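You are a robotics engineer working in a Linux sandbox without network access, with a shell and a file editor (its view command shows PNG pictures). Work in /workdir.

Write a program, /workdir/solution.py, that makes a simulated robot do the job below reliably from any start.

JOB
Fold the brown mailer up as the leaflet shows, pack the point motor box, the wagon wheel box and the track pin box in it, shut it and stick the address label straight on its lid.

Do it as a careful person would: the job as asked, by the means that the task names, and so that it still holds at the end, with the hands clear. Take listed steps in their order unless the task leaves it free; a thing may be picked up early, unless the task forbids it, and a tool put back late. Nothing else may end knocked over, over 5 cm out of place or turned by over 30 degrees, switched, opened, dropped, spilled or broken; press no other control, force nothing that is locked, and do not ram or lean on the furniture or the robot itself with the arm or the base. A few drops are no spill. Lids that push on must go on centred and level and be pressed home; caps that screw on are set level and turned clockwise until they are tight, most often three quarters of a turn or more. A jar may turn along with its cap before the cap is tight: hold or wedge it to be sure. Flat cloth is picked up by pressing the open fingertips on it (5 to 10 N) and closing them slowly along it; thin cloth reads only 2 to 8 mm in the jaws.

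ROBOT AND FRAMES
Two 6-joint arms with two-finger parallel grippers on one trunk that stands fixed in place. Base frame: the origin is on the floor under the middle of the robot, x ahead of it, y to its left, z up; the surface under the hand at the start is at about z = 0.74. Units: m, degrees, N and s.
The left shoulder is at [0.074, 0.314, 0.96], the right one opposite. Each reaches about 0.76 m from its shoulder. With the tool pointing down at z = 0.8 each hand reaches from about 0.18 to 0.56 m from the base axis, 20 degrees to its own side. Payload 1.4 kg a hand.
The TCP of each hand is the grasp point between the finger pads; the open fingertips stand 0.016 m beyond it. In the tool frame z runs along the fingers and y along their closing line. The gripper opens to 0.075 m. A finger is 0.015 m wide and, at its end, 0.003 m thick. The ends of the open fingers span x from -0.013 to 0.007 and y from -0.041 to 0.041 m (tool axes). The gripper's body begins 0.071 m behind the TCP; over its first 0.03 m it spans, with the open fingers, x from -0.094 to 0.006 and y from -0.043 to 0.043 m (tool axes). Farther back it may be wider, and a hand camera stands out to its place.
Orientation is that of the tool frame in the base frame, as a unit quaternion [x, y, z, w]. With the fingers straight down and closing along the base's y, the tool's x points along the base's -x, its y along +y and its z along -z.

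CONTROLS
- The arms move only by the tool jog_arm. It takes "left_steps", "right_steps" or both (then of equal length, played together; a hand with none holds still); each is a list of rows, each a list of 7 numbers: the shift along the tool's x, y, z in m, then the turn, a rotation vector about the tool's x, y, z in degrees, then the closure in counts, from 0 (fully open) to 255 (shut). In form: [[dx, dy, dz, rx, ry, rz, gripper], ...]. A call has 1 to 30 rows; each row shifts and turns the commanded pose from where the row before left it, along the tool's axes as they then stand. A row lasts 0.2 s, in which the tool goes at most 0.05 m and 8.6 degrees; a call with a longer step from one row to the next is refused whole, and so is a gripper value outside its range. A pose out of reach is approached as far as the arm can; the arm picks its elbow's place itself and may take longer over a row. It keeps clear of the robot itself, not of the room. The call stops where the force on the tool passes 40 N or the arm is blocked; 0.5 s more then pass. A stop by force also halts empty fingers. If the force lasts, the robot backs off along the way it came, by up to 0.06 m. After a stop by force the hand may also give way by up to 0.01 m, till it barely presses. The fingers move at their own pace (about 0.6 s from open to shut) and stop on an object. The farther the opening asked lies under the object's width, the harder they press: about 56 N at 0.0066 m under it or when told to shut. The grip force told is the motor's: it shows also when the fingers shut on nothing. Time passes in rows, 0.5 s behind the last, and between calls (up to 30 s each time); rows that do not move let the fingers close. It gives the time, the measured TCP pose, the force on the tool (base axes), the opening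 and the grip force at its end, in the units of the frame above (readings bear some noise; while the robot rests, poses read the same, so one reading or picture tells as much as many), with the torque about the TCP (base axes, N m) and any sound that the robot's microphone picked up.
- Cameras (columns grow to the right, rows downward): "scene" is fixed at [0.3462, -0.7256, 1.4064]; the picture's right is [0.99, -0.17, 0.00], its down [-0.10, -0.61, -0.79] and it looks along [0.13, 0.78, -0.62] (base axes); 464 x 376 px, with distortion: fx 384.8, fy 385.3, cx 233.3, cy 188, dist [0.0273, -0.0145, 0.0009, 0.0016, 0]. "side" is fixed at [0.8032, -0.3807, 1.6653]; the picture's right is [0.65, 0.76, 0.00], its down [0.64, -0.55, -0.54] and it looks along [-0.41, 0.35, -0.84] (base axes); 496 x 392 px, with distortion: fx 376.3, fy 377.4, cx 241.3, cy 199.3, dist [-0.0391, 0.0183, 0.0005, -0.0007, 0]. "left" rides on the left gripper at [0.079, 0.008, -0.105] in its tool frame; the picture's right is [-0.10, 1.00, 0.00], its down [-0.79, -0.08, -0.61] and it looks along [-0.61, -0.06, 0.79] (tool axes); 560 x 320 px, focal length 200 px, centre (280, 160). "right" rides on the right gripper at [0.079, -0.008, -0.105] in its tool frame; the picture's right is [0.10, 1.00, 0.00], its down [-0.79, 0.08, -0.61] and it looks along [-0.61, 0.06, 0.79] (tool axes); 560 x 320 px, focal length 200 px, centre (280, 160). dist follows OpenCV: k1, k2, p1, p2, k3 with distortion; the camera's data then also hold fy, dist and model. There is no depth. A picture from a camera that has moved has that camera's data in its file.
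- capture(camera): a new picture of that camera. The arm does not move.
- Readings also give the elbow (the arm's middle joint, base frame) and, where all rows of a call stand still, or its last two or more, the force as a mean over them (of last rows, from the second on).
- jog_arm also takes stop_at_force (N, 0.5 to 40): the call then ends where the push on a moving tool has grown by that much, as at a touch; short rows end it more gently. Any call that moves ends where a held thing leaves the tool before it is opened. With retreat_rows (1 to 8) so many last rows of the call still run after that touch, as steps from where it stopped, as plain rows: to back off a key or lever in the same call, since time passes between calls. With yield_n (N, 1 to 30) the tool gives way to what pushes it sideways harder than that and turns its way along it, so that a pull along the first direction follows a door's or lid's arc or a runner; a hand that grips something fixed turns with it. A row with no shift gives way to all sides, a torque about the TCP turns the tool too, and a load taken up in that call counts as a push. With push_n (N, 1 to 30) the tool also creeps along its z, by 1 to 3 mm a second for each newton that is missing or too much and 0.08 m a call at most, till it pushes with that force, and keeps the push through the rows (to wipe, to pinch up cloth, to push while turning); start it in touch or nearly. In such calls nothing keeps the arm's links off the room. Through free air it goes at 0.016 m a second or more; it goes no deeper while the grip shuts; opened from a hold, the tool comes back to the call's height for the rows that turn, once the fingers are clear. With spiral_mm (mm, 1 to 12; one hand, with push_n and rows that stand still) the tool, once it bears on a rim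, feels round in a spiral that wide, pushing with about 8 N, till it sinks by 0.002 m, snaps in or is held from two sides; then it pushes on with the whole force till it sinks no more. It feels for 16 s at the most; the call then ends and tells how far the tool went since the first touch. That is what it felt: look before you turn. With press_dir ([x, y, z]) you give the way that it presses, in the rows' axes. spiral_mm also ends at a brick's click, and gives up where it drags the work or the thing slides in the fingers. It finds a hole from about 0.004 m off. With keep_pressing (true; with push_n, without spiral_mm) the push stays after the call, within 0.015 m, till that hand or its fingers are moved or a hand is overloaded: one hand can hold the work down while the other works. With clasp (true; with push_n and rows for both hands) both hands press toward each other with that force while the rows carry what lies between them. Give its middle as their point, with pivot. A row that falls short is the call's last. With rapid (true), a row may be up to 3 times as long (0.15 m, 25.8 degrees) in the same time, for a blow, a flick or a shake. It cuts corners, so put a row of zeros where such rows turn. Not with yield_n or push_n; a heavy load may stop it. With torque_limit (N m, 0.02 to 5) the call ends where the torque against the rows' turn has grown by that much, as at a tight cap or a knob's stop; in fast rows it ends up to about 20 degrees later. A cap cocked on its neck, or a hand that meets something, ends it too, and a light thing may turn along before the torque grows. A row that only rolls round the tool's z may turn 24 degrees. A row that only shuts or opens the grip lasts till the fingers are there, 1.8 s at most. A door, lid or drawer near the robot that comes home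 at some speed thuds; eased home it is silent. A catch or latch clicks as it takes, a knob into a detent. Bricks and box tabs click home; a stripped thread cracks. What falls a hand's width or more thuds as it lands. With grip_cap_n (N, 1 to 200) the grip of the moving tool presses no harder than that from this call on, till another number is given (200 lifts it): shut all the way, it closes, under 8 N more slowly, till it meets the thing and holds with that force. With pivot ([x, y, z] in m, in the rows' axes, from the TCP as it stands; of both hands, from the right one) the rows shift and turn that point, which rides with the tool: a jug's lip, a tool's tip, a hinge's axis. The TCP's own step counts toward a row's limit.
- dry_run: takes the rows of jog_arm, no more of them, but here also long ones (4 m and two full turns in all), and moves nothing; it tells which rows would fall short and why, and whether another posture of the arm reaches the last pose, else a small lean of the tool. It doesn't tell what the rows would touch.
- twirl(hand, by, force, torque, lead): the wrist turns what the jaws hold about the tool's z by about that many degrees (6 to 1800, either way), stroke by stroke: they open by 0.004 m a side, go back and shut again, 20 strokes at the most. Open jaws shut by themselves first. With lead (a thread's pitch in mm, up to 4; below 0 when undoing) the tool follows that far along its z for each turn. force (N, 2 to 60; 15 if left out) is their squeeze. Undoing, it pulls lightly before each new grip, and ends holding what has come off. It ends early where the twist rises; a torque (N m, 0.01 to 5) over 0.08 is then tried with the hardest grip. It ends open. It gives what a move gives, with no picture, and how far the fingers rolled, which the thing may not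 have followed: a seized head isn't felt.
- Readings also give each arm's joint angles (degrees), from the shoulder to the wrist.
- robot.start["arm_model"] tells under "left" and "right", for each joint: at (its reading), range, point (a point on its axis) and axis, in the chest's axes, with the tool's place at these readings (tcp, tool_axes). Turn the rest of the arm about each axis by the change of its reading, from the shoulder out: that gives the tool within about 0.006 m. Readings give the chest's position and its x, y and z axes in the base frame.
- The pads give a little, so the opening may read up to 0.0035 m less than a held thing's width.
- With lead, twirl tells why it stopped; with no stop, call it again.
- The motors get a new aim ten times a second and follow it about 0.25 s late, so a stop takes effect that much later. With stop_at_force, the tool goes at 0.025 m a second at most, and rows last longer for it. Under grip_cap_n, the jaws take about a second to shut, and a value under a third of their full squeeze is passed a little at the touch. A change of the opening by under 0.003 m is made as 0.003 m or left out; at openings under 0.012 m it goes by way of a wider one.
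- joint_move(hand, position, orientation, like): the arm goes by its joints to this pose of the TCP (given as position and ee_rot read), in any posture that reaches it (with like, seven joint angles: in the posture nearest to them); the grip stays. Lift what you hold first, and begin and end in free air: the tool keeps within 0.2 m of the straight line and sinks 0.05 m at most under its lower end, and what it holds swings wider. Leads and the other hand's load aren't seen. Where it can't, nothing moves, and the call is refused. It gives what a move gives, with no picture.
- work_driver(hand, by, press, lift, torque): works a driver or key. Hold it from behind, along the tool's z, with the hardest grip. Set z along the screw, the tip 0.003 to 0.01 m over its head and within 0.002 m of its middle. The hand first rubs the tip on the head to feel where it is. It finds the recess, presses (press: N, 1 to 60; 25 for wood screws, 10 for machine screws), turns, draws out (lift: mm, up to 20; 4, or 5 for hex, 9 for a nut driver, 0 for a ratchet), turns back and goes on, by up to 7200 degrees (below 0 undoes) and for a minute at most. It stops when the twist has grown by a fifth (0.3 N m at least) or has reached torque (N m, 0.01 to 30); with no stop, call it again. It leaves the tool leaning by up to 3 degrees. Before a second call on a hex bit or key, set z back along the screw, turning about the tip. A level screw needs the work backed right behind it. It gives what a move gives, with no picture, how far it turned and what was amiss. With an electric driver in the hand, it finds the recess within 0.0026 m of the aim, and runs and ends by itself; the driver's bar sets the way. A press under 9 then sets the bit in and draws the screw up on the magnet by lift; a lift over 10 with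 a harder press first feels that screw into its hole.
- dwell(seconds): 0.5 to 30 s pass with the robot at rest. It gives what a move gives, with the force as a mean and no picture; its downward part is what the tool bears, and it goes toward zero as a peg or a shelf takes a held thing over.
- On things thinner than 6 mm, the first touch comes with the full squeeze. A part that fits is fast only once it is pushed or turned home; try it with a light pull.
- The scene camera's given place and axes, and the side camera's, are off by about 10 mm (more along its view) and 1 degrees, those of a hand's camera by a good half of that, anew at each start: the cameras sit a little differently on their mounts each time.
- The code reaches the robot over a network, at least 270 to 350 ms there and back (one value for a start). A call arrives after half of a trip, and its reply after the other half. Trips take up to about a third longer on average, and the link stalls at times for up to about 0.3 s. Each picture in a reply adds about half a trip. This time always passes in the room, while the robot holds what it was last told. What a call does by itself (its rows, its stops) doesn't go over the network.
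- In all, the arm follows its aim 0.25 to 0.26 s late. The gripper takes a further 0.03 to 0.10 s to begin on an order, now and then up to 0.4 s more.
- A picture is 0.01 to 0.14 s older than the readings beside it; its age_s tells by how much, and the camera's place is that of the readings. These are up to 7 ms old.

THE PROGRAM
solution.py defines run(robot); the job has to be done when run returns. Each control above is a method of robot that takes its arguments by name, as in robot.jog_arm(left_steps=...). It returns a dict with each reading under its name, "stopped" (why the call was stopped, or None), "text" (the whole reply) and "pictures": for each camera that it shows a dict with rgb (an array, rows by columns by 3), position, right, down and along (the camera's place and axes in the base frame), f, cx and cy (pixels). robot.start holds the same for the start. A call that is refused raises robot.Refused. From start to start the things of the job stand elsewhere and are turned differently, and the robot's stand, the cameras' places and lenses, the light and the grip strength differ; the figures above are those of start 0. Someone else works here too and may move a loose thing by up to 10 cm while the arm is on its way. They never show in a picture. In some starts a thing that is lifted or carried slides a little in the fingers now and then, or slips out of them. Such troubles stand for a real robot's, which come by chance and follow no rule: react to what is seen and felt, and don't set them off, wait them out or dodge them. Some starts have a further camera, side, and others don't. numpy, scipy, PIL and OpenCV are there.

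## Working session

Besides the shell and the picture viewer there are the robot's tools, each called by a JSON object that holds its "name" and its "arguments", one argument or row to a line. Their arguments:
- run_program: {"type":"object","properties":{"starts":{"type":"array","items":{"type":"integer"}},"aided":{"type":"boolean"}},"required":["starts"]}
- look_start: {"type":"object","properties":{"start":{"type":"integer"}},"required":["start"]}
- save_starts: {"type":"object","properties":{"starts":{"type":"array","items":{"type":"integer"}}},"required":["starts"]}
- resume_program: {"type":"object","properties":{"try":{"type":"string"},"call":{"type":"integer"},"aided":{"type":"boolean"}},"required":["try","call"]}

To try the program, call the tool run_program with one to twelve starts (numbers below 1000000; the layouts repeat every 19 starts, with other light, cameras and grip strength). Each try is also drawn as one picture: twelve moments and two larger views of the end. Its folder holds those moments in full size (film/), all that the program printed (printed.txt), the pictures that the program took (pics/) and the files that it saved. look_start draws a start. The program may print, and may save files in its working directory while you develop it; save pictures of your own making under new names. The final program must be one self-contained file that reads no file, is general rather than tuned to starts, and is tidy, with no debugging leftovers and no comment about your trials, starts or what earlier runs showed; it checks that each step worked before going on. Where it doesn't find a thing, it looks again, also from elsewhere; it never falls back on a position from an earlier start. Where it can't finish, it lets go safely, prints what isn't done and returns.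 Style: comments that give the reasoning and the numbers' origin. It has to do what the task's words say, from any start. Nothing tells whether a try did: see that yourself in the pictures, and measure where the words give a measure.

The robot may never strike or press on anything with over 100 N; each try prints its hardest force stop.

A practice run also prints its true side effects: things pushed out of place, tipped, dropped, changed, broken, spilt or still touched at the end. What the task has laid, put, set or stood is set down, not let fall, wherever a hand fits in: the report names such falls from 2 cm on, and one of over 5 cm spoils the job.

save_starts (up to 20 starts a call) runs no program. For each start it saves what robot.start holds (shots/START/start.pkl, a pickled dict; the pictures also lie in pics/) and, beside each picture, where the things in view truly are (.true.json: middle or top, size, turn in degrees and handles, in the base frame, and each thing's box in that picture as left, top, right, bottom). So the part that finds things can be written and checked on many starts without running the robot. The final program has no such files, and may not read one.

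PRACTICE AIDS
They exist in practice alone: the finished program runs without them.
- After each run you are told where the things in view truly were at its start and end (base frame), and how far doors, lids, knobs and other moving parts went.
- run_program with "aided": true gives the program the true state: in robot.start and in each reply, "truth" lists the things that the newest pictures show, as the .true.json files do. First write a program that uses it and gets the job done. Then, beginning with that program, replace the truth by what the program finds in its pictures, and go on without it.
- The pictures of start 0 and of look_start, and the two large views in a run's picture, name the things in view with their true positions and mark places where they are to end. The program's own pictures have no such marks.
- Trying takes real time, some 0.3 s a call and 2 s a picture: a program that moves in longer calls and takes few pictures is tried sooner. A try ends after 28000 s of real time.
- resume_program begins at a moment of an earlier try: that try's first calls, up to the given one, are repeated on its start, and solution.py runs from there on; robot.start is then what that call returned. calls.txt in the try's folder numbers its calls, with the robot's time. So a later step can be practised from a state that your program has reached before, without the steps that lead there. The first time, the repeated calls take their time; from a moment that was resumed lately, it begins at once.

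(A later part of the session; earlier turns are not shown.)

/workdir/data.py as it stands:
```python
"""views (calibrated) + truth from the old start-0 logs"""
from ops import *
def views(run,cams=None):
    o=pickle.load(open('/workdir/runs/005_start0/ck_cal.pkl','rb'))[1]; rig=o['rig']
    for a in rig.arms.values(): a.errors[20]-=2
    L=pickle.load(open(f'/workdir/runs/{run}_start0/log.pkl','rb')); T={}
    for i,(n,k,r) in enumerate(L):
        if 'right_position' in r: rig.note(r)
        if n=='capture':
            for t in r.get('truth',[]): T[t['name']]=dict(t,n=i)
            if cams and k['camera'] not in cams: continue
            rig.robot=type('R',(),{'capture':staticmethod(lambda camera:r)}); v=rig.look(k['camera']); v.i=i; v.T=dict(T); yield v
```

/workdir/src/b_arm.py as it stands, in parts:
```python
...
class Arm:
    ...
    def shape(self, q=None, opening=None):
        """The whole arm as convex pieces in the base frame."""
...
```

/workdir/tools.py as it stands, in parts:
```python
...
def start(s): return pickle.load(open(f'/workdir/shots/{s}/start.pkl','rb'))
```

```bash
cd /workdir; cat ops.py
```

```text
from dev import *
import itertools
TN={'front wall':'front','back wall':'back','lid':'lid','tuck flap':'tuck','tuck':'tuck','lid tuck':'tuck'}
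for _h in HANDS: TN.update({f'{_h} front ear':f'{_h} front ear',f'{_h} back ear':f'{_h} back ear',f'{_h} outer wall':f'{_h} outer',f'{_h} wall top':f'{_h} top',f'{_h} inner wall':f'{_h} inner',f'{_h} lid wing':f'{_h} wing'})
def tight(r,lim=12): return ' '.join(f'{k}={v:.0f}' for k,v in sorted(r.items(),key=lambda x:x[1]) if v<lim)
class Ops:
    def __init__(s,b,o):
        s.b=b; s.o=o; s.rig=o['rig']; s.F=o.get('F',o['M'].frame); s.z0=1.2; s.A=o.setdefault('A',{}); s.things={}
        s.dry=isinstance(b,Dry); s.worst={}
        if s.dry: s.rig.play=s.fake; s.rig.note=lambda r:None
    def fake(s,paths,**k):
        for i in range(max(map(len,paths.values()))):
            for h,p in paths.items():
                a=s.rig.arms[h]; a.q,a.grip=p[min(i,len(p)-1)]; a.aim_q=a.q; a.opening=a.grip; a.command=a.read=a.chain(a.q)[0]; a.force=np.zeros(3)
            for h in paths:
                for n,v in s.room(h).items():
                    if n!='fingers table': s.worst[n]=min(v,s.worst.get(n,99))
    def expect(s,**A):
        if s.dry: s.A.update({k.replace('_',' '):v for k,v in A.items()})
    def st(s,tag,h,on=TIP,cams=None,keep=()):
        if s.dry: print(tag,tight(s.worst,8).replace('fingers ','f:')); s.worst={}; return
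        stater(s.b,s.rig,s.F)(tag,h,on,cams or (h,),keep); s.angles()
    def angles(s):
        for n,t in s.b.T.items():
            if 'now' in t: s.A[TN[n]]=t['now']
    def world(s): return {**panels_of(Mailer(s.F,s.A)),**s.things}
    def room(s,h,T=None,w=None,A=None,q0=None):
        a=s.rig.arms[h]; q,miss=(a.aim_q,0) if T is None else a.reach(T) if q0 is None else a.solve(T,q0)
        r=Posture(a,q,w).room({**panels_of(Mailer(s.F,{**s.A,**(A or {})})),**s.things},Posture(s.rig.arms[other_hand(h)]))
        if miss>1: r['MISS']=-miss
        return r
    def travel(s,h,T,w=None):
        a=s.rig.arms[h]; q,miss=a.reach(T); assert miss<15,f'travel miss {miss}'
        w=a.grip if w is None else w
        way=route(a,q,max(w,a.grip),s.world(),Posture(s.rig.arms[other_hand(h)]))
        assert way,'no route '+tight(s.room(h,T,w),25)+' | '+tight(s.room(h),25)+f'{a.aim_q} {q}'
        r=s.rig.play({h:s.rig.thin(a,[(p,w) for p in way])}); assert not r,r
    def W(s,h,T,f,on=TIP,G=None): return s.rig.arms[h].pressing(T,(s.F if G is None else G)[:3,:3]@f,on)
    def park(s,h,w=None): s.travel(h,tool((320,380*SIDE[h],950)),w)
    def postures(s,h,keys,w):
        a=s.rig.arms[h]; q=a.reach(keys[0])[0]; out=[]
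        for T in keys: q=a.solve(T,q)[0]; out.append(Posture(a,q,w))
        return out
    def hold(s,h,spots,f=(0,0,-28),against=(),A=()):
        k=SIDE[h]; a=s.rig.arms[h]; res=[]; ws=[s.world()]+[{**panels_of(Mailer(s.F,{**s.A,**x}))} for x in A]
        for (x,y),lx,ly,fa in itertools.product(spots,(-5,5,15),(5,15,25,40),(0,30,60,90)):
            T=s.F@tool((x,y,3),(lx,-k*ly),-k*fa); q,m=a.reach(T)
            if m>1: continue
            q0=a.aim_q; a.aim_q=q; Ps=[Posture(a,q,0),Posture(a,a.solve(s.W(h,T,f),q)[0],0)]; a.aim_q=q0
            r={}
            for w in ws:
                for n,v in Ps[0].room(w).items():
                    if not(n.startswith('fingers') and (n=='fingers table' or abs(w[n[8:]][1][2,2]-1)<.01)): r[n]=min(v,r.get(n,99))
            r['other']=min([P.from_arm(p) for p in against for P in Ps],default=99)
            res.append((min(*r.values(),30)-ly/20,x,y,lx,ly,fa,tight(r,25)))
        best=max(res); s.b.p('hold',h,*best); _,x,y,lx,ly,fa,_=best
        T=lambda z:s.F@tool((x,y,z),(lx,-k*ly),-k*fa)
        s.travel(h,T(15),0); s.rig.settle(h); s.rig.go(h,s.W(h,T(4.5),(0,0,-8)),s.W(h,T(4.5),f),speed=30)
    def lift(s,h,dz=25):
        a=s.rig.arms[h]; s.rig.go(h,a.now(),pose((0,0,dz))@a.now(),slack=30)
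    def both(s,L,R,speed=60,**k):
        p={h:s.rig.plan(h,keys,speed) for h,keys in zip(HANDS,(L,R))}; return s.rig.play(p,**k)
    def slide(s,goal,spots=((30,80),(30,-80)),lean=(15,15)):
        rig=s.rig; arms=[rig.arms[h] for h in HANDS]
        T=lambda F,h,z:F@tool((*spots[HANDS.index(h)],z),(lean[0],-SIDE[h]*lean[1]),0)
        for h in HANDS: s.travel(h,T(s.F,h,15),0); rig.settle(h)
        s.both(*[[T(s.F,h,2.5)] for h in HANDS],speed=20)
        for h in HANDS: s.st('down',h)
        z=[carry(inverse(s.F)@a.now(),TIP) for a in arms]; aim=[T(s.F,h,2.5) for h in HANDS]
        want=[carry(goal,p) for p in z]
        for i in range(3):
            miss=[(w-carry(a.now(),TIP))*(1,1,0) for w,a in zip(want,arms)]
            if max(map(np.linalg.norm,miss))<1.5: break
            aim=[pose(m)@t for m,t in zip(miss,aim)]
            s.both(*[[t] for t in aim],speed=50)
        s.both(*[[a.now(),pose((0,0,25))@a.now()] for a in arms]); s.st('up','left',cams=('side',)); s.F=goal; s.sync()
    def peel(s,h,G,k,r,top=40,f=10,w=50,pitch=0,l=10,name=None,slow=False):
        """G: frame on the crease; the flap lies toward k*y"""
        rig=s.rig; ON=np.array([3,w/2*k,16.])
        P=lambda y,z,l=l: G@fork((0,k*y,z),-k*l,pitch,0,ON)
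        W=lambda T,fy,fz: s.W(h,T,(0,k*fy,fz),ON,G)
        s.travel(h,P(r+7,12),w); rig.settle(h)
        rig.go(h,W(P(r+6,1),0,-9),speed=20,on=ON)
        z0=carry(inverse(G)@rig.arms[h].now(),ON)[2]+0.13*rig.arms[h].force[2]
        rig.go(h,W(P(r,z0),-f,-9),speed=30,on=ON)
        A=lambda a,f=f,t=1: W(P(r*cosd(a),z0+r*sind(a),l+a*.15),-f*cosd(a)-t*sind(a),-f*sind(a)+t*cosd(a))
        rig.go(h,A(0,t=0),A(3),speed=10,on=ON); rig.go(h,*[A(a) for a in np.linspace(7,top,4)],speed=25,on=ON); s.st('peel',h,ON)
        if slow: rig.go(h,A(top/2,t=0),A(2,6,0),P(r+10,12),speed=25,on=ON)
        else: rig.go(h,A(top-12,3),P(r+15,r*sind(top-12)+5),speed=40,on=ON)
        s.st('  off',h,ON)
    def fold(s,h,G,k,r,top=170,w=50,wait=1,f=2,r1=None,pitch=(0,0)):
        rig=s.rig; ON=np.array([3,w/2*k,16.]); r1=r1 or r-12
        P=lambda y,z,l,p=pitch[0]: G@fork((0,k*y,z+s.z0),-k*l,p,0,ON)
        def B(a):
            u=np.interp(a,(0,30,60),(r-6,r-10,r1))
            return s.W(h,P(u*cosd(a)+1.5*sind(a),1.5+u*sind(a)-1.5*cosd(a),np.interp(a,(0,60,150),(30,25,0)),np.interp(a,(0,150),pitch)),(0,-k*sind(a)*f,cosd(a)*f),ON,G)
        s.travel(h,P(r+10,15,28),w); rig.go(h,P(r+8,1,28),P(r-6,1,28),on=ON,speed=60)
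        rig.go(h,*[B(a) for a in np.linspace(20,top,11)],on=ON,speed=60); rig.note(s.b.dwell(seconds=wait)); s.st('fold',h,ON)
        rig.go(h,*[B(a) for a in np.linspace(top,.6*top-20,5)],on=ON,speed=80); T=rig.arms[h].true(rig.arms[h].aim_q)
        rig.go(h,pose((0,0,60))@T,slack=20); s.st('  off',h,ON)
    def sync(s):
        if s.dry: return s.F
        m=s.b.T['brown mailer']; F0=s.o['M'].frame
        s.F=s.o['F']=level(F0[0,3]+m['centre'][0]*1000-381,F0[1,3]+m['centre'][1]*1000+15,yaw_of(F0)+m['yaw']+89); return s.F
class Off(Ops):
    def __init__(s,F,A=None):
        s.rig=offline(); s.F=F; s.A=A or {}; s.things={}
    def put(s,h,T,w=0):
        a=s.rig.arms[h]; a.aim_q,m=a.reach(T); a.grip=w; return m
class Dry:
    n=0
    def p(s,*a): print(*a)
    def resume(s,path): return pickle.load(open(path,'rb'))[1]
    def __getattr__(s,n): return lambda *a,**k:None
def nip(s,h,G,k,r,top=26,w=75,N=24,N1=14,pitch=0,verbose=False,back=.4,zlow=-1,over=1,name=None):
    rig=s.rig; a=rig.arms[h]; OUT=np.array([3,k*w/2,16.]); IN=np.array([3,-k*(w/2+1.5),16.]); l0=np.degrees(3/w); out=[]
    def pr(t):
        if verbose and not s.dry:
            s.b.capture(camera=h); T=inverse(G)@a.now(); ww=a.opening
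            s.b.p('   ',t,'out',carry(T,(3,k*ww/2,16))[1:]*(k,1),'in',carry(T,(3,-k*ww/2,16))[1:]*(k,1),G[:3,:3].T@a.force*(1,k,1),'w',ww,'g',rig.reply.get(h+'_grasp_force'),np.array(rig.reply[h+'_moment'])*10,' '.join(x for x in s.b.truth(s.b.n-1).split() if 'ear' not in x and 'Bw' not in x))
    P=lambda u,z,l: G@fork((0,k*u,z),-k*l,pitch,0,OUT)
    s.travel(h,P(r+6,12,6),w); rig.settle(h)
    rig.go(h,P(r+6,zlow,6),P(r-over,zlow,6),speed=20,on=OUT); pr('in')
    T0=P(r-over,1.2,l0); mid=.8*IN+.2*OUT
    rig.go(h,s.W(h,T0,(0,0,-8),OUT*.5+IN*.5),s.W(h,T0,(0,0,-N),mid),speed=25); pr('press')
    for sq in (6,9,12,15):
        rig.grasp(h,w-sq)
        if s.dry or rig.reply[h+'_grasp_force']>4.5: break
    pr('squeeze')
    if not s.dry: out=[f'w{a.opening:.1f}',f"g{rig.reply.get(h+'_grasp_force'):.0f}"]
    c=carry(T0,IN); R=lambda t:s.W(h,about(c,G[:3,0],k*t)@T0,(0,0,-np.interp(t,(0,14),(N,N1))),IN)
    if verbose: rig.go(h,R(0),speed=25,on=IN,slack=25); pr(0); rig.go(h,R(6),speed=25,on=IN,slack=25); pr(6)
    rig.go(h,*[R(t) for t in np.linspace(0,top,4)[1:]],speed=25,on=IN,slack=25); pr(top)
    if name and not s.dry: s.b.capture(camera=h); s.angles(); out+=[f'w{a.opening:.1f}',f"g{rig.reply.get(h+'_grasp_force'):.0f}",'>',round(sum(s.A.get(n,0) for n in name))]
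    rig.go(h,R(top*back),speed=25,on=IN,slack=25); pr('back')
    rig.grasp(h,min(75,w+4)); T=a.now(); rig.go(h,T,pose(G[:3,1]*k*4+(0,0,6))@T,pose(G[:3,1]*k*6+(0,0,25))@T,speed=40,slack=25)
    if not name: s.st('off',h)
    return out
Ops.nip=nip
def fold_path(G,k,r,a0,top,w,l0,l1,pitch):
    """poses of the hand whose outer pad carries the flap from a0 to top"""
    d=np.clip((r*sind(a0)-1)/cosd(l0),6,14)
    def B(a,out=0):
        l=np.interp(a,(90-l0,max(top,100)),(l0,l1)); p=np.interp(a,(20,110),pitch); flat=a>90-l0
        u=(r-np.interp(a,(90-l0,110-l0),(d,max(d,13))) if flat else r)+out
        return G@fork((0,k*(u*cosd(a)+1.5*sind(a)),2.7+u*sind(a)-1.5*cosd(a)),-k*l,p,0,(3,k*w/2,16 if flat else 16-d))
    return B,d
def fold(s,h,G,k,r,a0,top=170,w=50,wait=1,f=2,l0=35,l1=0,pitch=(0,0),verbose=()):
    rig=s.rig; ON=np.array([3,w/2*k,16.]); B,d=fold_path(G,k,r,a0,top,w,l0,l1,pitch)
    a0=max(a0,np.degrees((d*cosd(l0)+.5)/r))
    C=lambda a,f=f:s.W(h,B(a),(0,-k*(sind(a)*f+cosd(a)*(a<60)),cosd(a)*f),ON,G)
    o=lambda y,z:pose(G[:3,:3]@(0,k*y,z))@B(a0)
    s.travel(h,o(14,12),w); rig.settle(h); rig.go(h,o(10,0),o(0,0),on=ON,speed=50)
    at=a0
    for t in (*verbose,top):
        rig.go(h,*[C(a) for a in np.linspace(at,t,2+int((t-at)/14))[1:]],on=ON,speed=60); at=t
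        if t==top:
            for _ in range(3):
                a=rig.arms[h]; miss=carry(B(top),ON)-carry(a.now(),ON); rig.go(h,pose(miss)@a.true(a.aim_q),on=ON,speed=30)
        s.st(f'fold{t}',h,ON)
    rig.go(h,*[C(a,0) for a in np.linspace(top,.6*top-22,5)],on=ON,speed=80); T=rig.arms[h].true(rig.arms[h].aim_q)
    rig.go(h,pose(G[:3,:3]@(0,k*5,40))@T,slack=20); s.st('  off',h,ON)
Ops.fold=fold
def ear_grip(s,h,back,pitch,at=(104,36),ear=90):
    k=SIDE[h]; U=unfold({'back':back,h+' back ear':ear})[h+' back ear']
    return s.F@fork(carry(U,(at[0],k*(90+at[1]),1.5))+(0,0,1.2),0,pitch,0,(3,0,7))
Ops.ear_grip=ear_grip
def wall_stroke(s,h,a0,a1,a2,p1,at=(95,36),grip=True,down=1.0):
    """rigid ear grip at wall a0, turn to a1 (hand pitch p1), back to a2"""
    rig=s.rig; ON=np.array([3,0,7.]); E=lambda a,dz=0:pose((0,0,-dz))@s.ear_grip(h,a,p1-a1+a,at)
    if grip:
        rig.go(h,E(a0),on=ON); rig.settle(h); rig.grasp(h,0); s.st('grip',h,ON)
    rig.go(h,*[E(a,down) for a in np.linspace(a0,a1,8)[1:]],on=ON,speed=50); s.st(f'back{a1}',h,ON,cams=(h,'side'))
    if a2 is not None:
        rig.go(h,*[E(a,down) for a in np.linspace(a1,a2,5)[1:]],on=ON,speed=50); rig.grasp(h,14); s.expect(back=a2)
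    return E
Ops.wall_stroke=wall_stroke
def curl_keys(s,h,top=162,hgt=38,r=52.1,pitch=42):
    k=SIDE[h]; U=s.F@unfold({'front':s.A['front']})['front']; R=turn((0,0,-k*pitch))@np.array([(0,k,0),(0,0,k),(1,0,0)],float).T
    def P(c,n,w=45,up=0): return U@pose(np.array((-56.5-hgt-up,k*(90+c),1.5+n))-R@(-2,k*w/2,16),R),w
    n=r*sind(top)+1.5
    return P,[P(34,-26),P(38,-8),P(36,14),P(24,30),P(0,39),P(-20,39),P(-36,39)],P(r*cosd(top)-1,n,n+1.5)
def curl(s,h,**kw):
    rig=s.rig; P,arc,end=curl_keys(s,h,**kw)
    s.travel(h,*P(34,-26,up=45)); rig.go(h,*arc[:3],speed=70); s.st('ear20',h); rig.go(h,*arc[3:5],speed=70); s.st('ear90',h); rig.go(h,*arc[5:],speed=70); s.st('ear133',h)
    rig.go(h,end,speed=30); rig.note(s.b.dwell(seconds=1)); s.st('pinch',h,keep=(h,))
    rig.go(h,arc[6],arc[5],arc[4],P(18,39),P(18,39,up=45),speed=60); s.expect(**{h+' front ear':90}); s.st('off',h,keep=(h,))
Ops.curl=curl
def chain_at(h,a,t,r,X,z=1.5):
    k=SIDE[h]; U=unfold({h+' outer':a,h+' top':t/2,h+' inner':t/2})[h+' inner']
    return carry(U,(X,k*(173.1+r),z))+UP*1.2
def side_lift(s,h,X=-15,l=32,w=30,pitch=18,top=90):
    rig=s.rig; k=SIDE[h]; F=s.F; ON=np.array([3,k*w/2,16.])
    P=lambda y,z:F@fork((X,k*y,z),-k*l,0,0,ON)
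    E=lambda a,t,d:F@fork(chain_at(h,a,t,71,X,0),-k*l,0,0,ON-(0,0,d))
    G=lambda a,t,p=pitch:F@fork(chain_at(h,a,t,71-20,X),-k*(90-a-t),p,0)
    s.travel(h,P(256,14),w); rig.settle(h); rig.go(h,P(252,1.5),P(238.5,1.5),on=ON,speed=50)
    rig.go(h,E(0,16,9),E(3,26,11),E(6,38,15),G(10,80-l,0),speed=50); s.st('under',h,ON); rig.grasp(h,0); s.st('pinch',h)
    keys=[G(*x) for x in ((20,42,5),(40,30,12),(60,24),(75,20),(top,16))]
    rig.go(h,*keys,speed=70,slack=15); s.st('raised',h,cams=(h,'side'))
    rig.go(h,G(75,18),G(60,20),G(48,22),speed=80); rig.grasp(h,25); rig.go(h,G(48,22)@pose((0,0,-35))); s.expect(**{h+' outer':47,h+' top':10,h+' inner':10}); s.st('free',h)
Ops.side_lift=side_lift
def roll_key(s,h,a,t,l,X=-15,pitch=20,r=55,w=None):
    k=SIDE[h]; A=chain_at(h,a,t,r,X,-1 if t>60 else -3)
    w=min(75,(95.5-k*A[1])/cosd(l)) if w is None else w
    return s.F@fork(A,-k*l,pitch,0,(3,-k*w/2,16)),w
Ops.roll_key=roll_key
def side_roll(s,h,pitch=25,X=-13):
    rig=s.rig; K=lambda a,t,l,r=52,w=None:s.roll_key(h,a,t,l,r=r,w=w,pitch=pitch,X=X)
    s.A.update({h+' outer':40,h+' top':7,h+' inner':14}); T,w=K(27,14,48,30,45); s.travel(h,pose(s.F[:3,1]*SIDE[h]*25)@T,w); rig.go(h,T); s.st('start',h,cams=('side',))
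    rig.go(h,K(45,20,50,26,60),K(65,22,50,26,75),K(85,25,50,30,75),K(90,30,50,45,75),K(90,35,48,58,75),speed=60); s.st('35',h)
    rig.go(h,K(90,55,38,62,75),K(90,75,26,64,75),K(90,95,16,65),K(90,115,12,66),speed=60); s.st('115',h)
    rig.go(h,K(90,135,8,66),K(90,150,4,66),speed=50); s.st('150',h)
    rig.go(h,K(90,165,0,64),speed=30); s.st('165',h); rig.go(h,K(90,173,0,61),speed=30); s.st('173',h); rig.go(h,K(90,180,0,59),speed=30); s.st('180',h)
    s.expect(**{h+' outer':90,h+' top':90,h+' inner':90})
Ops.side_roll=side_roll
def twist_key(s,h,a,aw=None,hgt=47,r=37):
    k=SIDE[h]; n=h+' front ear'; U=s.F@unfold({'front':aw or s.A['front'],n:a})[n]; R=np.array([(0,-k,0),(0,0,-k),(1,0,0)],float).T
    return pose((0,0,1.2))@U@pose(np.array((-56.5-hgt,k*(90+r),1.5))-R@TIP,R)
def twist(s,h,top=162,a0=12):
    rig=s.rig; aw=s.A['front']; K=lambda a:twist_key(s,h,a,aw)
    T=K(a0).copy(); T[:3,3]=twist_key(s,h,s.A.get(h+' front ear',0),aw,r=34)[:3,3]
    s.travel(h,T@pose((0,0,-45)),50); rig.settle(h); rig.go(h,T,(K(a0),12),speed=50); rig.grasp(h,0); s.st('grip',h)
    rig.go(h,*[K(a) for a in np.linspace(a0,90,7)[1:]]); s.st('ear90',h)
    rig.go(h,*[K(a) for a in np.linspace(90,top,7)[1:]]); rig.note(s.b.dwell(seconds=1)); s.st('top',h,keep=(h,))
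    rig.go(h,*[K(a) for a in np.linspace(top,90,7)[1:]]); rig.grasp(h,16); rig.go(h,K(90)@pose((0,0,-45))); s.expect(**{h+' front ear':90}); s.st('off',h,keep=(h,))
Ops.twist=twist
def drag(s,h,goal,y=20):
    rig=s.rig; k=SIDE[h]; U=unfold({'front':s.A['front']})['front']; R=np.array([(0,k,0),(0,0,k),(1,0,0)],float).T
    K=lambda F:pose((0,0,1.2))@F@U@pose(np.array((-56.5-48,k*y,1.5))-R@TIP,R)
    s.travel(h,K(s.F)@pose((0,0,-45)),30); rig.settle(h); rig.go(h,K(s.F)); rig.grasp(h,0); s.st('grip',h)
    rig.go(h,K(goal),speed=70); rig.settle(h); rig.grasp(h,20); s.F=goal; rig.go(h,K(goal)@pose((0,0,-45))); s.st('dragged',h); s.sync()
Ops.drag=drag

def wall_key(s,h,F=None,z=40,X=-13,pitch=25):
    return (s.F if F is None else F)@fork((X,SIDE[h]*89.9,z),0,pitch,0)
Ops.wall_key=wall_key
TRAY={'front':89.5,'back':90,**{f'{h} {n}':90 for h in HANDS for n in ('front ear','back ear','outer','top','inner')}}
def inplane(U,point,d,cam):
    z=unit(np.array(d,float)); x=np.array(cam,float); x=unit(x-z*(x@z)); R=np.array([x,np.cross(z,x),z]).T
    return pose((0,0,1.2))@U@pose(np.array(point,float)-R@TIP,R)
def wing_key(s,h,phi,a,g=32,u=62,v=38):
    k=SIDE[h]; U=s.F@unfold({'back':90,'lid':phi,h+' wing':a})[h+' wing']
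    return inplane(U,(129.7+u,k*(82+v),1.5),(-cosd(g),-k*sind(g),0),(-sind(g),k*cosd(g),0))
def tuck_key(s,h,phi,t,beta,cam=1,v=42,y=58):
    k=SIDE[h]; U=s.F@unfold({'back':90,'lid':phi,'tuck':t})['tuck']
    return inplane(U,(239.7+v,k*y,1.5),(-cosd(beta),-k*sind(beta),0),cam*np.array((sind(beta),-k*cosd(beta),0)))
Ops.wing_key=wing_key; Ops.tuck_key=tuck_key
CORNER=np.array([8,0,16.])
def pack(s,name,size,c,yaw,y,push=None,pitch=34,zg=2.5,zd=-1.5,base=3):
    rig=s.rig; h='left'; L,Wd,H=size; off=(pitch-34)*1.5-1
    G=fork((off,0,zg),0,pitch,0,CORNER); B=level(c[0],c[1],yaw,746)
    s.travel(h,pose((0,0,50))@B@G,min(75,Wd+22)); rig.settle(h); rig.go(h,B@G); rig.settle(h); rig.grasp(h,Wd-6); s.st('grip',h)
    rig.arms[h].load=(Solid([block((-L/2,L/2),(-Wd/2,Wd/2),(0,H))]),inverse(G)); rig.go(h,pose((0,0,60))@B@G); P=lambda z:s.F@level(6,y,0,base+1.2+z)@G
    s.travel(h,P(95-base)); rig.arms[h].load=None; s.st('over',h); s.sync(); rig.go(h,P(88-base)); rig.settle(h); rig.go(h,P(10)); rig.settle(h); rig.go(h,P(zd),speed=30); s.st('down',h); rig.grasp(h,Wd+4)
    Q=lambda y,z:s.F@fork((5,y,7+z),0,34,0,CORNER)
    if push: rig.go(h,P(24),(P(24),0),Q(push[0],24),Q(push[0],0)); rig.go(h,(Q(push[1],0),push[2]),speed=30); rig.settle(h); s.st('pushed',h); rig.go(h,(Q(push[1]+4*(push[2]==0),0),0),Q(push[1]+4*(push[2]==0),85))
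    else: rig.grasp(h,Wd+12); rig.go(h,P(88-base))
    s.st('packed',h)
    if not s.dry: s.b.p('    ',name,carry(inverse(s.F),np.array(s.b.T[name]['centre'])*1000),s.b.T[name]['yaw'])
Ops.pack=pack
def wings(s,top=44,pre=62,**kw):
    rig=s.rig; kw={'g':33,'u':62,'v':43,**kw}; K=lambda h,phi,a:s.wing_key(h,phi,a,**kw)
    for h in HANDS:
        s.travel(h,K(h,0,0)@pose((0,0,-45)),30); rig.settle(h); rig.go(h,K(h,0,0))
    rig.play({h:[(rig.arms[h].aim_q,0)] for h in HANDS}); s.st('gripped','left')
    def run(way):
        P={h:[] for h in HANDS}
        for h in HANDS:
            q=rig.arms[h].aim_q
            for x in way: q=rig.arms[h].solve(K(h,*x),q)[0]; P[h].append((q,0))
        rig.play(P); s.expect(lid=way[-1][0],left_wing=way[-1][1],right_wing=way[-1][1])
    run([(p,0) for p in np.linspace(0,pre,13)[1:]]); s.st('pre','left',cams=HANDS)
    run([(p,0) for p in np.linspace(pre,10,11)[1:]]); s.st('pre','left',cams=HANDS)
    run([(10,a) for a in np.linspace(0,90.5,20)[1:]]); s.st('wings','left',cams=HANDS)
    run([(p,90.5) for p in np.linspace(10,28,6)[1:]]); s.st('lid28','left',cams=HANDS)
    run([(p,np.interp(p,(28,top),(90.5,90))) for p in np.linspace(28,top,7)[1:]]); s.st('lid46','left',cams=HANDS+('side',),keep=('side',))
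    rig.play({h:[(rig.arms[h].aim_q,24)] for h in HANDS}); s.st('open','left',cams=HANDS)
    s.both(*[[K(h,top,90)@pose((0,0,-45))] for h in HANDS],speed=80); s.expect(lid=31,left_wing=87,right_wing=87); s.st('free','left',cams=HANDS+('side',),keep=('side',))
Ops.wings=wings
def move(s,h,goal):
    rig=s.rig; s.travel(h,s.wall_key(h,z=100,pitch=30),24); rig.settle(h); rig.go(h,s.wall_key(h,pitch=30)); rig.grasp(h,0); s.F=goal
    rig.go(h,s.wall_key(h,pitch=30),speed=60); rig.settle(h); rig.grasp(h,22); rig.go(h,s.wall_key(h,z=100,pitch=30)); s.st('moved',h); s.sync()
Ops.move=move
def tuck_bend(s,h='left',t1=98,beta=90):
    rig=s.rig; K=lambda phi,t:s.tuck_key(h,phi,t,beta,1,v=44,y=62); phi=s.A['lid']; t0=s.A['tuck']; a=rig.arms[h]; k=SIDE[h]
    g=other_hand(h); U=s.F@unfold({'back':90,'lid':phi+1})['lid']; R=s.F[:3,:3]@turn((k*30,0,0))@turn((0,0,90*k))@np.diag([-1.,1,-1])
    S=lambda z:pose(carry(U,(129.7+30,-k*35,z))+UP*1.2-R@(8,2*k,16),R)
    s.travel(g,S(-20),0); rig.settle(g); rig.go(g,S(0),speed=40); rig.settle(g); s.st('stop',g)
    T=K(phi,t0+14); T[:3,3]=K(phi,t0)[:3,3]
    q=a.solve(T@pose((0,0,-40)),[10*k,50,110,-50,90-80*k,110*k])[0]
    way=route(a,q,40,s.world(),Posture(rig.arms[other_hand(h)])); rig.play({h:rig.thin(a,[(p,40) for p in way])}); rig.settle(h)
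    rig.go(h,T,(K(phi+2,t0+14),10),speed=60,slack=20); rig.grasp(h,0); s.st('grip',h,keep=(h,))
    def leg(way):
        rig.go(h,*[K(*x) for x in way],speed=70,slack=20); s.expect(lid=way[-1][0],tuck=way[-1][1])
    leg([(41,27),(41,40),(41,55),(41,70)]); s.st('70',h,cams=(h,'side')); leg([(41,84),(41,t1)]); s.st('bent',h,cams=(h,'side'),keep=(h,'side'))
    leg([(41,84),(41,70),(41,54)]); rig.grasp(h,25); rig.go(h,K(41,54)@pose((0,0,-40)),slack=20); rig.go(g,S(-25)); s.expect(lid=39); s.park(g); s.st('free',h,cams=(h,'side'))
def vee_key(s,h,phi,t,v=48,d=36,y=20,lean=None,w=None,keep='A',tilt=25):
    U=unfold({'back':90,'lid':phi,'tuck':t}); k=SIDE[h]
    A=carry(U['tuck'],(239.7+v,y,0))+UP*1.2; B=carry(U['lid'],(239.7-d,y,0))+UP*1.2; n=U['lid'][:3,2]
    lean=max(0,np.degrees(np.arctan2(*(B-A)[[2,0]]))) if lean is None else lean
    w=np.clip((B-A)@n/(n@(cosd(lean),0,sind(lean))),0 if t>70 else 58,75) if w is None else w
    R=turn((0,-lean,0))@turn((-k*tilt,0,0))@turn((0,0,-90*k))@np.diag([-1.,1,-1])
    return s.F@pose(A-R@(8,-k*w/2,16) if keep=='A' else B-R@(8,k*w/2,16),R),w
Ops.vee_key=vee_key; Ops.tuck_bend=tuck_bend
def shut(s,h='left'):
    rig=s.rig; K=lambda *a,**k:s.vee_key(h,*a,**k); p0=s.A['lid']; g=other_hand(h); k=SIDE[h]; a=rig.arms[h]; F0=s.F
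    R=F0[:3,:3]@turn((0,10,0))@turn((k*52,0,0))@turn((0,0,90*k))@np.diag([-1.,1,-1]); ON=np.array([8,0,16.])
    S=lambda x,z=64:pose(carry(F0,(58+2.5+x,-k*22,z))-R@ON,R)
    s.travel(g,S(10,90),0); rig.settle(g); rig.go(g,S(10),S(0),speed=50); rig.settle(g); s.st('stop',g,ON)
    def leg(way,tag,f,keep=()):
        keys=[(s.W(h,K(*x)[0],(f*n/len(way)*.3+f*.7,0,-1.5)),K(*x)[1]) for n,x in enumerate(way,1)]
        P={h:rig.plan(h,keys,50),g:rig.plan(g,[s.W(g,S(0),(-.6*f,0,0))],20)}; s.expect(lid=way[-1][0],tuck=way[-1][1]); rig.play(P)
        for _ in range(2):
            x=carry(inverse(F0)@rig.arms[g].now(),ON)[0]-60.5; s.F=F0@pose((x,0,0)); miss=(K(*way[-1])[0]@pose(TIP)-a.now()@pose(TIP))[:3,3]
            s.b.p('    x',x,miss)
            if np.linalg.norm(miss)<1.5: break
            rig.go(h,pose(miss)@a.true(a.aim_q),speed=30)
        s.st(tag,h,cams=(h,'side'),keep=keep)
    s.travel(h,*K(p0,s.A['tuck']-15)); rig.settle(h)
    leg([(41,52),(42,66),(43,80)],'80',1.5,keep=(h,)); leg([(44,95),(45,108)],'108',2); leg([(46,120)],'120',2,keep=(h,)); leg([(52,119),(56,118),(60,116)],'in',2,keep=(h,'side'))
    rig.play({h:rig.plan(h,[K(61,115,lean=28,w=58,keep='B'),K(63,115,lean=12,w=75,keep='B')],50),g:rig.plan(g,[S(10)],20)}); s.expect(tuck=105); rig.go(g,S(15)@pose((0,0,-70)),slack=30); s.park(g); s.st("off",h)
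    rig.go(h,*[K(p,90,lean=np.interp(p,(63,90),(12,0)),w=75,keep='B') for p in (70,77,84,90)],speed=50); s.expect(lid=90,tuck=90); s.st('shut',h,cams=(h,'side'),keep=(h,))
    rig.go(h,K(93,90,lean=0,w=75,keep='B'),speed=30); s.st('pressed',h)
    rig.go(h,pose((0,0,50))@K(90,90,lean=0,w=75,keep='B')[0],speed=50); s.st('free',h,cams=(h,'side'),keep=(h,'side'))
Ops.shut=shut
def label_key(L,x,dive,cam,y=0,z=0,skew=0,on=TIP):
    R=turn((0,dive,0))@turn((0,0,skew))@np.array([(0,cam,0),(0,0,cam),(1,0,0)],float).T
    return L@pose(np.array((x,y,z))-R@on,R)
FEEDER=Solid([block((-14,102),(-60,60),(-75,0))])
```

```bash
cd /workdir; for r in 005 028 049 054 057 058 059 060 070 071 072; do echo "#### $r"; cat runs/${r}_start0/solution.py | grep -v "^import sys\|^sys.path\|^from ops\|^from dev\|__main__\|^def run"; done
```

```text
#### 005
def body(b):
    rig=Rig(b); T={t['name']:t for t in b.start['truth']}['brown mailer']
    M=Mailer(level(T['centre'][0]*1000,T['centre'][1]*1000,T['yaw']+90)); c=M.frame[:3,3]
    park=lambda h: rig.swing(h,tool((300,430*SIDE[h],950)))
    park('left'); S=[]
    for h in ('right','left'):
        s=SIDE[h]
        for dx,dy,z,lean,facing,op in ((0,0,170,(15,-15),-20,75),(-20,50,110,(0,0),0,0),(0,100,90,(10,-35),0,75),(40,-30,110,(30,-10),30,0),(0,20,100,(15,-15),-80,75),(-60,0,130,(20,5),-120,0),(60,40,80,(35,-25),-40,75)):
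            rig.swing(h,tool(c+(dx,s*dy,z),(lean[0],s*lean[1]),s*facing),op); rig.note(b.dwell(seconds=0.5))
            v=rig.look(h); r=sight(v,M); b.p(h,rig.arms[h].q,r is not None)
            if r: S.append(r)
        park(h)
    for cam in rig.fixed:
        r=sight(rig.look(cam),M); b.p(cam,r is not None)
        if r: S.append(r)
    t=time.time(); M.frame,res=calibrate(rig,S,M.frame); b.p(M.frame[:3,3],yaw_of(M.frame),res,time.time()-t,rig.fixed)
    for h in HANDS: b.p(rig.arms[h].errors.round(2).tolist())
    for h in HANDS:
        a=rig.arms[h]; s=SIDE[h]
        for at,lean,f in (((0,0),(0,0),0),((-30,60*s),(20,-20*s),-60*s)):
            rig.swing(h,M.frame@tool((*at,60),lean,f),0); rig.go(h,M.frame@tool((*at,12),lean,f)); rig.settle(h); o=[]
            for z in (8,4,0,-4):
                rig.go(h,M.frame@tool((*at,z),lean,f)); o.append((float(carry(inverse(M.frame)@a.now(),TIP)[2].round(1)),float(a.force[2])))
            b.p(h,o); rig.go(h,M.frame@tool((*at,60),lean,f))
        park(h)
    b.check('cal',dict(rig=rig,M=M))
#### 028
def body(b):
    o=start_cal(b); s=Ops(b,o); F=s.F
    s.hold('right',10,0,(-4,0,-28),(-5,35)); G=F@level(-56.5,25,-90,0)
    s.peel('left',G,-1,72.6,f=12); s.lift('right'); s.hold('right',20,-60,lean=(0,40))
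    s.fold('left',F@level(-56.5,55,-90,0),-1,72.6,top=155,f=5,r1=58,pitch=(0,20))
    s.st('front','left',cams=('side','scene'),keep=('side',)); s.lift('right'); s.park('left'); s.park('right')
    b.check('front',o)
    for h,g in (('left','right'),('right','left')):
        k=SIDE[h]; G=F@level(90,90*k,0,0)
        s.hold(g,90,-35*k,(0,4*k,-28)); s.peel(h,G,k,52); s.fold(h,G,k,52,top=160); s.lift(g)
        s.park(h); s.park(g)
    s.st('end','left',cams=('side','scene'),keep=('side','scene'))
    b.check('ears',o)
#### 049
def body(b):
    o=b.resume('/workdir/runs/028_start0/ck_ears.pkl'); s=Ops(b,o); rig=s.rig; s.st('s','left',cams=('side',)); F=s.sync(); s.A.update({'left back ear':89,'right back ear':89}); s.park('left')
    h='right'; s.travel(h,s.ear_grip(h,0,0,(95,36))@pose((0,0,-35)),20)
    s.wall_stroke(h,0,59,24,55); s.wall_stroke(h,24,83,35,55); E=s.wall_stroke(h,35,96,42,55); rig.go(h,E(42)@pose((0,0,-45)),slack=30); s.st('free',h,cams=(h,'side')); F=s.sync(); s.park(h)
    s.slide(level(425,F[1,3],0),spots=((-10,125),(-10,-125))); F=s.F; s.park('right'); s.park('left'); b.check('back',o)
    h='left'; s.nip(h,F@level(-56.5,25,-90,0),-1,72.6,top=30); s.expect(front=10); F=s.sync(); assert s.A['front']>4
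    G=F@level(-56.5,35,-90,0); s.park(h); args=dict(top=150,w=30,l0=28,l1=0,pitch=(10,38)); B,_=fold_path(G,-1,72.6,s.A['front'],**args)
    s.hold('right',[(10,-55),(25,-55),(25,-40)],(0,0,-26),s.postures(h,[B(a) for a in (60,110,150)],30),[{'front':120},{'front':150}])
    s.fold(h,G,-1,72.6,s.A['front'],f=2.5,**args); s.expect(front=83)
    s.st('front','left',cams=('left','side')); F=s.sync(); b.check('front',o)
    for h in HANDS:
        g=other_hand(h); k=SIDE[h]
        for x in HANDS: s.lift(x); s.park(x)
        s.hold(g,[(-10,-k*135)],(0,0,-22)); s.curl(h); F=s.sync()
    for x in HANDS: s.lift(x); s.park(x)
    s.st('end','left',cams=('side','scene'),keep=('side',)); s.sync(); b.check('ears',o)
#### 054
def body(b):
    o=b.resume('/workdir/runs/049_start0/ck_back.pkl'); s=Ops(b,o); rig=s.rig; F=s.F
    h='left'; s.nip(h,F@level(-56.5,25,-90,0),-1,72.6,top=30); s.expect(front=10); F=s.sync(); assert s.A['front']>4
    G=F@level(-56.5,35,-90,0); s.park(h); args=dict(top=160,w=30,l0=28,l1=0,pitch=(10,36)); B,_=fold_path(G,-1,72.6,s.A['front'],**args)
    s.hold('right',[(10,-55),(25,-55),(25,-40)],(0,0,-24),s.postures(h,[B(a) for a in (60,110,150)],30),[{'front':120},{'front':150}])
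    s.fold(h,G,-1,72.6,s.A['front'],f=2.5,**args); s.expect(front=89,left_front_ear=-36,right_front_ear=-36); F=s.sync(); b.check('front',o)
    for h in HANDS:
        g=other_hand(h); k=SIDE[h]
        for x in HANDS: s.lift(x); s.park(x)
        s.hold(g,[(0,-k*130)],(0,0,-22),s.postures(h,[twist_key(s,h,a) for a in (12,60,110,140,162)],30)); s.twist(h); F=s.sync()
    for x in HANDS: s.lift(x); s.park(x)
    s.drag('left',level(345,-15,0)); F=s.F; b.check('ears',o)
    h='left'; s.nip(h,F@level(-15,173.1,0,0),1,71,top=26); F=s.sync()
    g='right'; at=(110,28); a0=s.A['back']; s.travel(g,s.ear_grip(g,a0,46-91+a0,at)@pose((0,0,-35)),20); s.wall_stroke(g,a0,91,None,46,at); s.expect(back=90); F=s.sync()
    s.side_lift(h,pitch=24); F=s.sync(); b.check('lifted',o)
    s.side_roll(h); b.check('squeeze',o); rig.grasp(h,7); s.st('squeeze',h); rig.grasp(h,40); s.st('open',h,keep=(h,))
#### 057
def body(b):
    o=b.resume('/workdir/runs/055_start0/ck_lifted.pkl'); s=Ops(b,o); rig=s.rig; F=s.F; h='left'; s.A['left outer']=40
    s.side_roll(h); b.check('squeeze',o); rig.grasp(h,7); s.st('squeeze',h); rig.grasp(h,40); s.st('open',h,keep=(h,))
#### 058
def body(b):
    o=b.resume('/workdir/runs/057_start0/ck_squeeze.pkl'); s=Ops(b,o); rig=s.rig; s.A.update({'left outer':90,'left top':85,'left inner':95})
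    s.st('a','left'); F=s.sync(); g='right'; h='left'
    rig.grasp(h,16); rig.go(h,s.wall_key(h)); rig.settle(h); rig.grasp(h,0); s.st('hold',h)
    rig.grasp(g,16); rig.go(g,rig.arms[g].now()@pose((0,0,-45)),slack=20); s.st('free',g); s.park(g)
    G=level(362,-15,0); rig.go(h,s.wall_key(h,G),speed=40); rig.settle(h); s.F=G; s.st('moved',h); F=s.sync(); b.check('left',o)
    s.nip(g,F@level(-38,-173.1,0,0),-1,71,top=26,pitch=13); F=s.sync()
    s.side_lift(g,pitch=24); F=s.sync(); b.check('lifted',o)
    s.side_roll(g); rig.grasp(g,7); s.st('squeeze',g); rig.grasp(g,30); s.st('open',g,cams=(g,'side','scene'),keep=('side','scene')); s.sync(); b.check('tray',o)
#### 059
def body(b):
    o=b.resume('/workdir/runs/058_start0/ck_lifted.pkl'); s=Ops(b,o); rig=s.rig; g='right'; h='left'
    s.side_roll(g); rig.grasp(g,7); s.st('squeeze',g); rig.grasp(g,30); s.st('open',g,cams=(g,'side','scene'),keep=('side','scene')); s.sync(); b.check('tray',o)
#### 060
def body(b):
    o=b.resume('/workdir/runs/059_start0/ck_tray.pkl'); s=Ops(b,o); rig=s.rig; g='right'; h='left'
    K=lambda h,z:s.wall_key(h,z=z,X=22,pitch=40)@pose((0,0,-16))@pose((-3,0,0))
    rig.grasp(h,18); rig.go(h,s.wall_key(h,z=110),slack=20); s.park(h)
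    for x in (g,h):
        if x==h: s.travel(h,K(h,90),18)
        rig.go(x,(K(x,25),18)); rig.settle(x)
        for z in (10,6,3,0,-3,-6):
            rig.go(x,K(x,z),speed=30); s.st(f'z{z}',x)
            if rig.arms[x].force[2]>20: break
        rig.go(x,K(x,25),K(x,90)); s.st('up',x,keep=(x,)); s.park(x)
    s.st('end',g,cams=('side','scene'),keep=('side','scene')); s.sync(); b.check('tray',o)
#### 070
def body(b):
    o=b.resume('/workdir/runs/060_start0/ck_tray.pkl'); s=Ops(b,o); rig=s.rig; s.A.update(TRAY); h='left'; s.move(h,level(415,-20,0))
    s.pack('point motor box',(85,50,17),(573,393),-5,0)
    s.pack('wagon wheel box',(75,45,16),(565,311),-5,0,base=20)
    s.pack('track pin box',(60,40,16),(557,229),-5,0,base=36); s.st('all',h,keep=(h,)); s.park(h); s.sync(); b.check('packed',o)
    s.move(h,level(468,-10,0)); s.wings(); s.sync(); s.park('right'); b.check('wings',o)
    s.tuck_bend(); s.sync(); b.check('bent',o)
    s.shut(); s.sync(); b.check('shut',o)
    P=lambda z:s.F@tool((-38,0,z),(12,-12))
    s.travel(h,P(105),0); rig.settle(h)
    for z in (84,80,77,74,71,68):
        rig.go(h,P(z),speed=30); s.st(f'z{z}',h)
        if rig.arms[h].force[2]>20: break
    rig.go(h,P(110)); s.st('free',h,keep=(h,)); s.park(h); s.st('end',h,cams=('side',),keep=('side',)); s.sync(); b.check('closed',o)
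#### 071
def body(b):
    o=b.resume('/workdir/runs/070_start0/ck_closed.pkl'); s=Ops(b,o); rig=s.rig; s.A.update({'lid':90,'tuck':90})
    h='right'; g='left'; L=level(503,-368,-7,815); s.things['feeder']=(FEEDER,L); cam=-1; d=45
    def st(tag,keep=(h,),cams=(h,'side')):
        s.st(tag,h,cams=cams,keep=keep)
        if not s.dry: t=b.T['address label']; b.p('     label',carry(inverse(s.F),np.array(t['centre'])*1000-(4,0,0)),t['yaw']+90-yaw_of(s.F),t['tilt'],t['size'],t['foot_top_z'])
    K=lambda x,z=0,L=L,d=d:label_key(L,x,d,cam,z=z)
    s.travel(h,K(-55,3),20); rig.settle(h); rig.go(h,K(-50)); rig.settle(h); st('before'); rig.go(h,K(-27),speed=40); rig.settle(h); st('in'); rig.grasp(h,0); st('pinch')
    rig.go(h,K(-32,12),speed=30); st('up12'); rig.go(h,K(-45,35),speed=40); st('up35'); rig.go(h,K(-70,80),speed=60); st('up80',(h,'side')); b.check('label',o)
    P=s.F@level(0,-22,0,76.5)
    s.travel(h,K(-27,75,P)); rig.settle(h); st('over',(h,'side'))
    for x,z in ((-12,55),(-12,42),(-17,30),(-23,16),(-27,6)):
        rig.go(h,K(x,z,P),speed=40); st(f'z{z}')
    b.check('laid',o)
#### 072
def body(b):
    o=b.resume('/workdir/runs/071_start0/ck_laid.pkl'); s=Ops(b,o); rig=s.rig; s.A.update({'lid':90,'tuck':90})
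    h='right'; g='left'; cam=-1; d=45
    def st(tag,keep=(h,),cams=(h,g),x=h):
        s.st(tag,x,cams=cams,keep=keep)
        if not s.dry: t=b.T['address label']; b.p('     label',carry(inverse(s.F),np.array(t['centre'])*1000-(4,0,0)),t['yaw']+90-yaw_of(s.F),t['tilt'],t['foot_top_z'])
    P=s.F@level(0,-22,0,76.5); K=lambda x,z=0,L=P,d=d:label_key(L,x,d,cam,z=z)
    S=lambda z:P@tool((25,0,z),(-5,-35),-90)
    s.travel(g,S(25),0); rig.settle(g); rig.go(g,S(1),s.W(g,S(0),(0,0,-8)),speed=30); st('held',x=g)
    rig.grasp(h,6); st('open'); rig.go(h,K(-36,5),speed=20); st('b36'); rig.go(h,K(-48,5),speed=20); st('b48'); rig.go(h,K(-70,20),speed=40); st('b70',(h,g))
    s.park(h); rig.go(g,S(25)); st('free',(g,),(g,))
    T=lambda x,z:P@tool((x,0,z),(10,-15),0)
    s.travel(g,T(30,15),40); rig.settle(g)
    for x in (30,15,0,-15,-30):
        rig.go(g,T(x,8),T(x,1),s.W(g,T(x,0),(0,0,-8)),speed=50); st(f'tap{x}',(),(g,),g); rig.go(g,T(x,8))
    rig.go(g,T(-30,40)); st('end',(g,),(g,)); s.park(g); st('end',('side',),('side',))
```

View /workdir/start0/pics/000_scene.png

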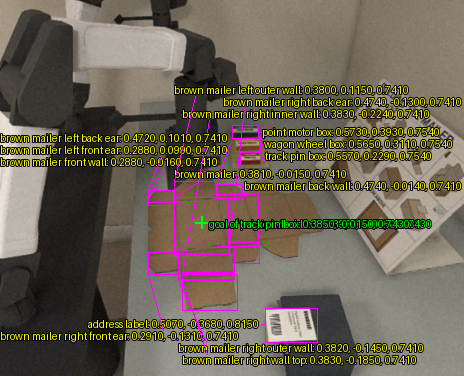

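View /workdir/start0/pics/000_side.png

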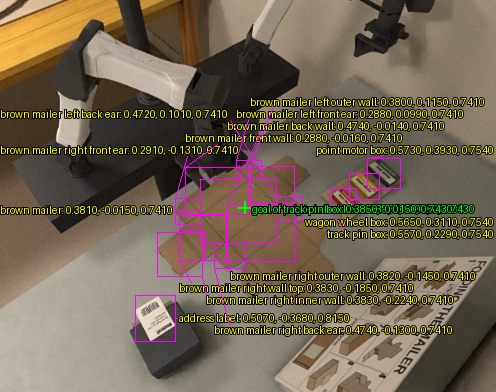

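```bash
cd /workdir; cat > t25.py <<'E'
from data import *
import collections
for r in ('049','054','057','058','059','060','070'):
    L=pickle.load(open(f'runs/{r}_start0/log.pkl','rb'))
    print(r,' '.join(f"{i}{k['camera'][:2]}" for i,(n,k,_) in enumerate(L) if n=='capture'))
for s in range(19):
    st=pickle.load(open(f'shots/{s}/start.pkl','rb')); print(s,st['chest position'],st['left_position'],st['right_position'],[ (c,st['pictures'][c]['rgb'].shape[:2]) for c in st['pictures']][:2]) if s%4==0 else 0
E
python3 t25.py; ls -la --time-style=full-iso runs/070_start0 | head -20; tail -3 runs/070_start0/calls.txt
```

```text
049 1si 9ri 11ri 12si 19ri 21ri 22si 30ri 32ri 33si 37ri 38si 49le 50ri 55si 69le 82le 85le 86le 87si 99le 101le 104le 106le 118ri 120ri 123ri 125ri 130si 131sc
054 12le 28le 31le 44le 46le 49le 53le 69ri 71ri 74ri 78ri 87le 94le 107le 114ri 116ri 117si 122le 124le 126le 127si 131le 135le 137le 139le 141le 143le
057 6le 8le 10le 12le 14le 16le 18le 20le 22le 24le
058 1le 6le 9ri 13le 23ri 29ri 31ri 33ri 34si 38ri 44ri 46ri 48ri 50ri 52ri 54ri 56ri 58ri 59si 60sc
059 3si 5ri 7ri 9ri 11ri 13ri 15ri 17ri 19ri 20si 21sc
060 7ri 9ri 11ri 13ri 15ri 17ri 19ri 26le 28le 30le 32le 34le 36le 38si 39sc
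070 13le 21le 24le 32le 36le 46le 49le 59le 63le 71le 74le 81le 85le 86le 100le 110le 112le 113ri 115le 116ri 118le 119ri 121le 122ri 124le 125ri 126si 128le 129ri 131le 132ri 133si 142ri 149le 151le 152si 154le 155si 161le 162si 171ri 179le 180si 184le 185si 189le 190si 194le 195si 199le 201le 202si 204le 206le 207si 213le 215le 217le 219le 221le 223le 225le 227si
0 [0.0, -0.0, 0.96] [0.2905, 0.5648, 0.9573] [0.3253, -0.0789, 0.9571] [('scene', (376, 464)), ('right', (320, 560))]
4 [0.0001, -0.0, 0.96] [0.2804, 0.5709, 0.9577] [0.3207, -0.0949, 0.9573] [('scene', (376, 464)), ('right', (320, 560))]
8 [-0.0001, 0.0001, 0.9599] [0.3371, 0.271, 0.9567] [0.2998, -0.3948, 1.0002] [('scene', (376, 464)), ('right', (320, 560))]
12 [-0.0001, -0.0, 0.9599] [0.228, 0.4943, 1.0099] [0.287, -0.4231, 0.9901] [('scene', (376, 464)), ('right', (320, 560))]
16 [0.0001, -0.0, 0.9601] [0.2567, 0.2997, 1.0117] [0.2746, -0.0014, 0.9567] [('scene', (376, 464)), ('right', (320, 560))]
total 37372
drwxr-xr-x  4 agent agent     4096 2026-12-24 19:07:04.586469480 +0000 .
drwxr-xr-x 73 agent agent     4096 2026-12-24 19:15:50.750488711 +0000 ..
-rw-r--r--  1 agent agent    14110 1970-01-01 00:00:00.000000000 +0000 calls.txt
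-rw-r--r--  1 agent agent    10052 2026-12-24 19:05:13.658055695 +0000 ck_bent.pkl
-rw-r--r--  1 agent agent     9918 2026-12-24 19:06:39.717950115 +0000 ck_closed.pkl
-rw-r--r--  1 agent agent     9800 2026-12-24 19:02:49.336388247 +0000 ck_packed.pkl
-rw-r--r--  1 agent agent    10006 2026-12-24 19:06:20.313281932 +0000 ck_shut.pkl
-rw-r--r--  1 agent agent    10052 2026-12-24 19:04:32.145220219 +0000 ck_wings.pkl
drwxr-xr-x  2 agent agent     4096 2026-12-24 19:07:04.554469479 +0000 film
-rw-r--r--  1 agent agent   934346 1970-01-01 00:00:00.000000000 +0000 film.png
-rw-r--r--  1 agent agent 36030270 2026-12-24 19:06:39.742468572 +0000 log.pkl
-rw-r--r--  1 agent agent     8008 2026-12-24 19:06:39.717950115 +0000 log.txt
drwxr-xr-x  2 agent agent     4096 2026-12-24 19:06:39.705392476 +0000 pics
-rw-r--r--  1 agent agent        0 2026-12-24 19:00:32.574021089 +0000 printed.txt
-rw-r--r--  1 agent agent  1189903 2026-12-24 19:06:39.878468577 +0000 sheet.png
-rw-r--r--  1 agent agent     1095 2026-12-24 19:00:32.189309252 +0000 solution.py
713 1025.7 s capture
714 1029.0 s jog_arm
715 1029.3 s capture
```

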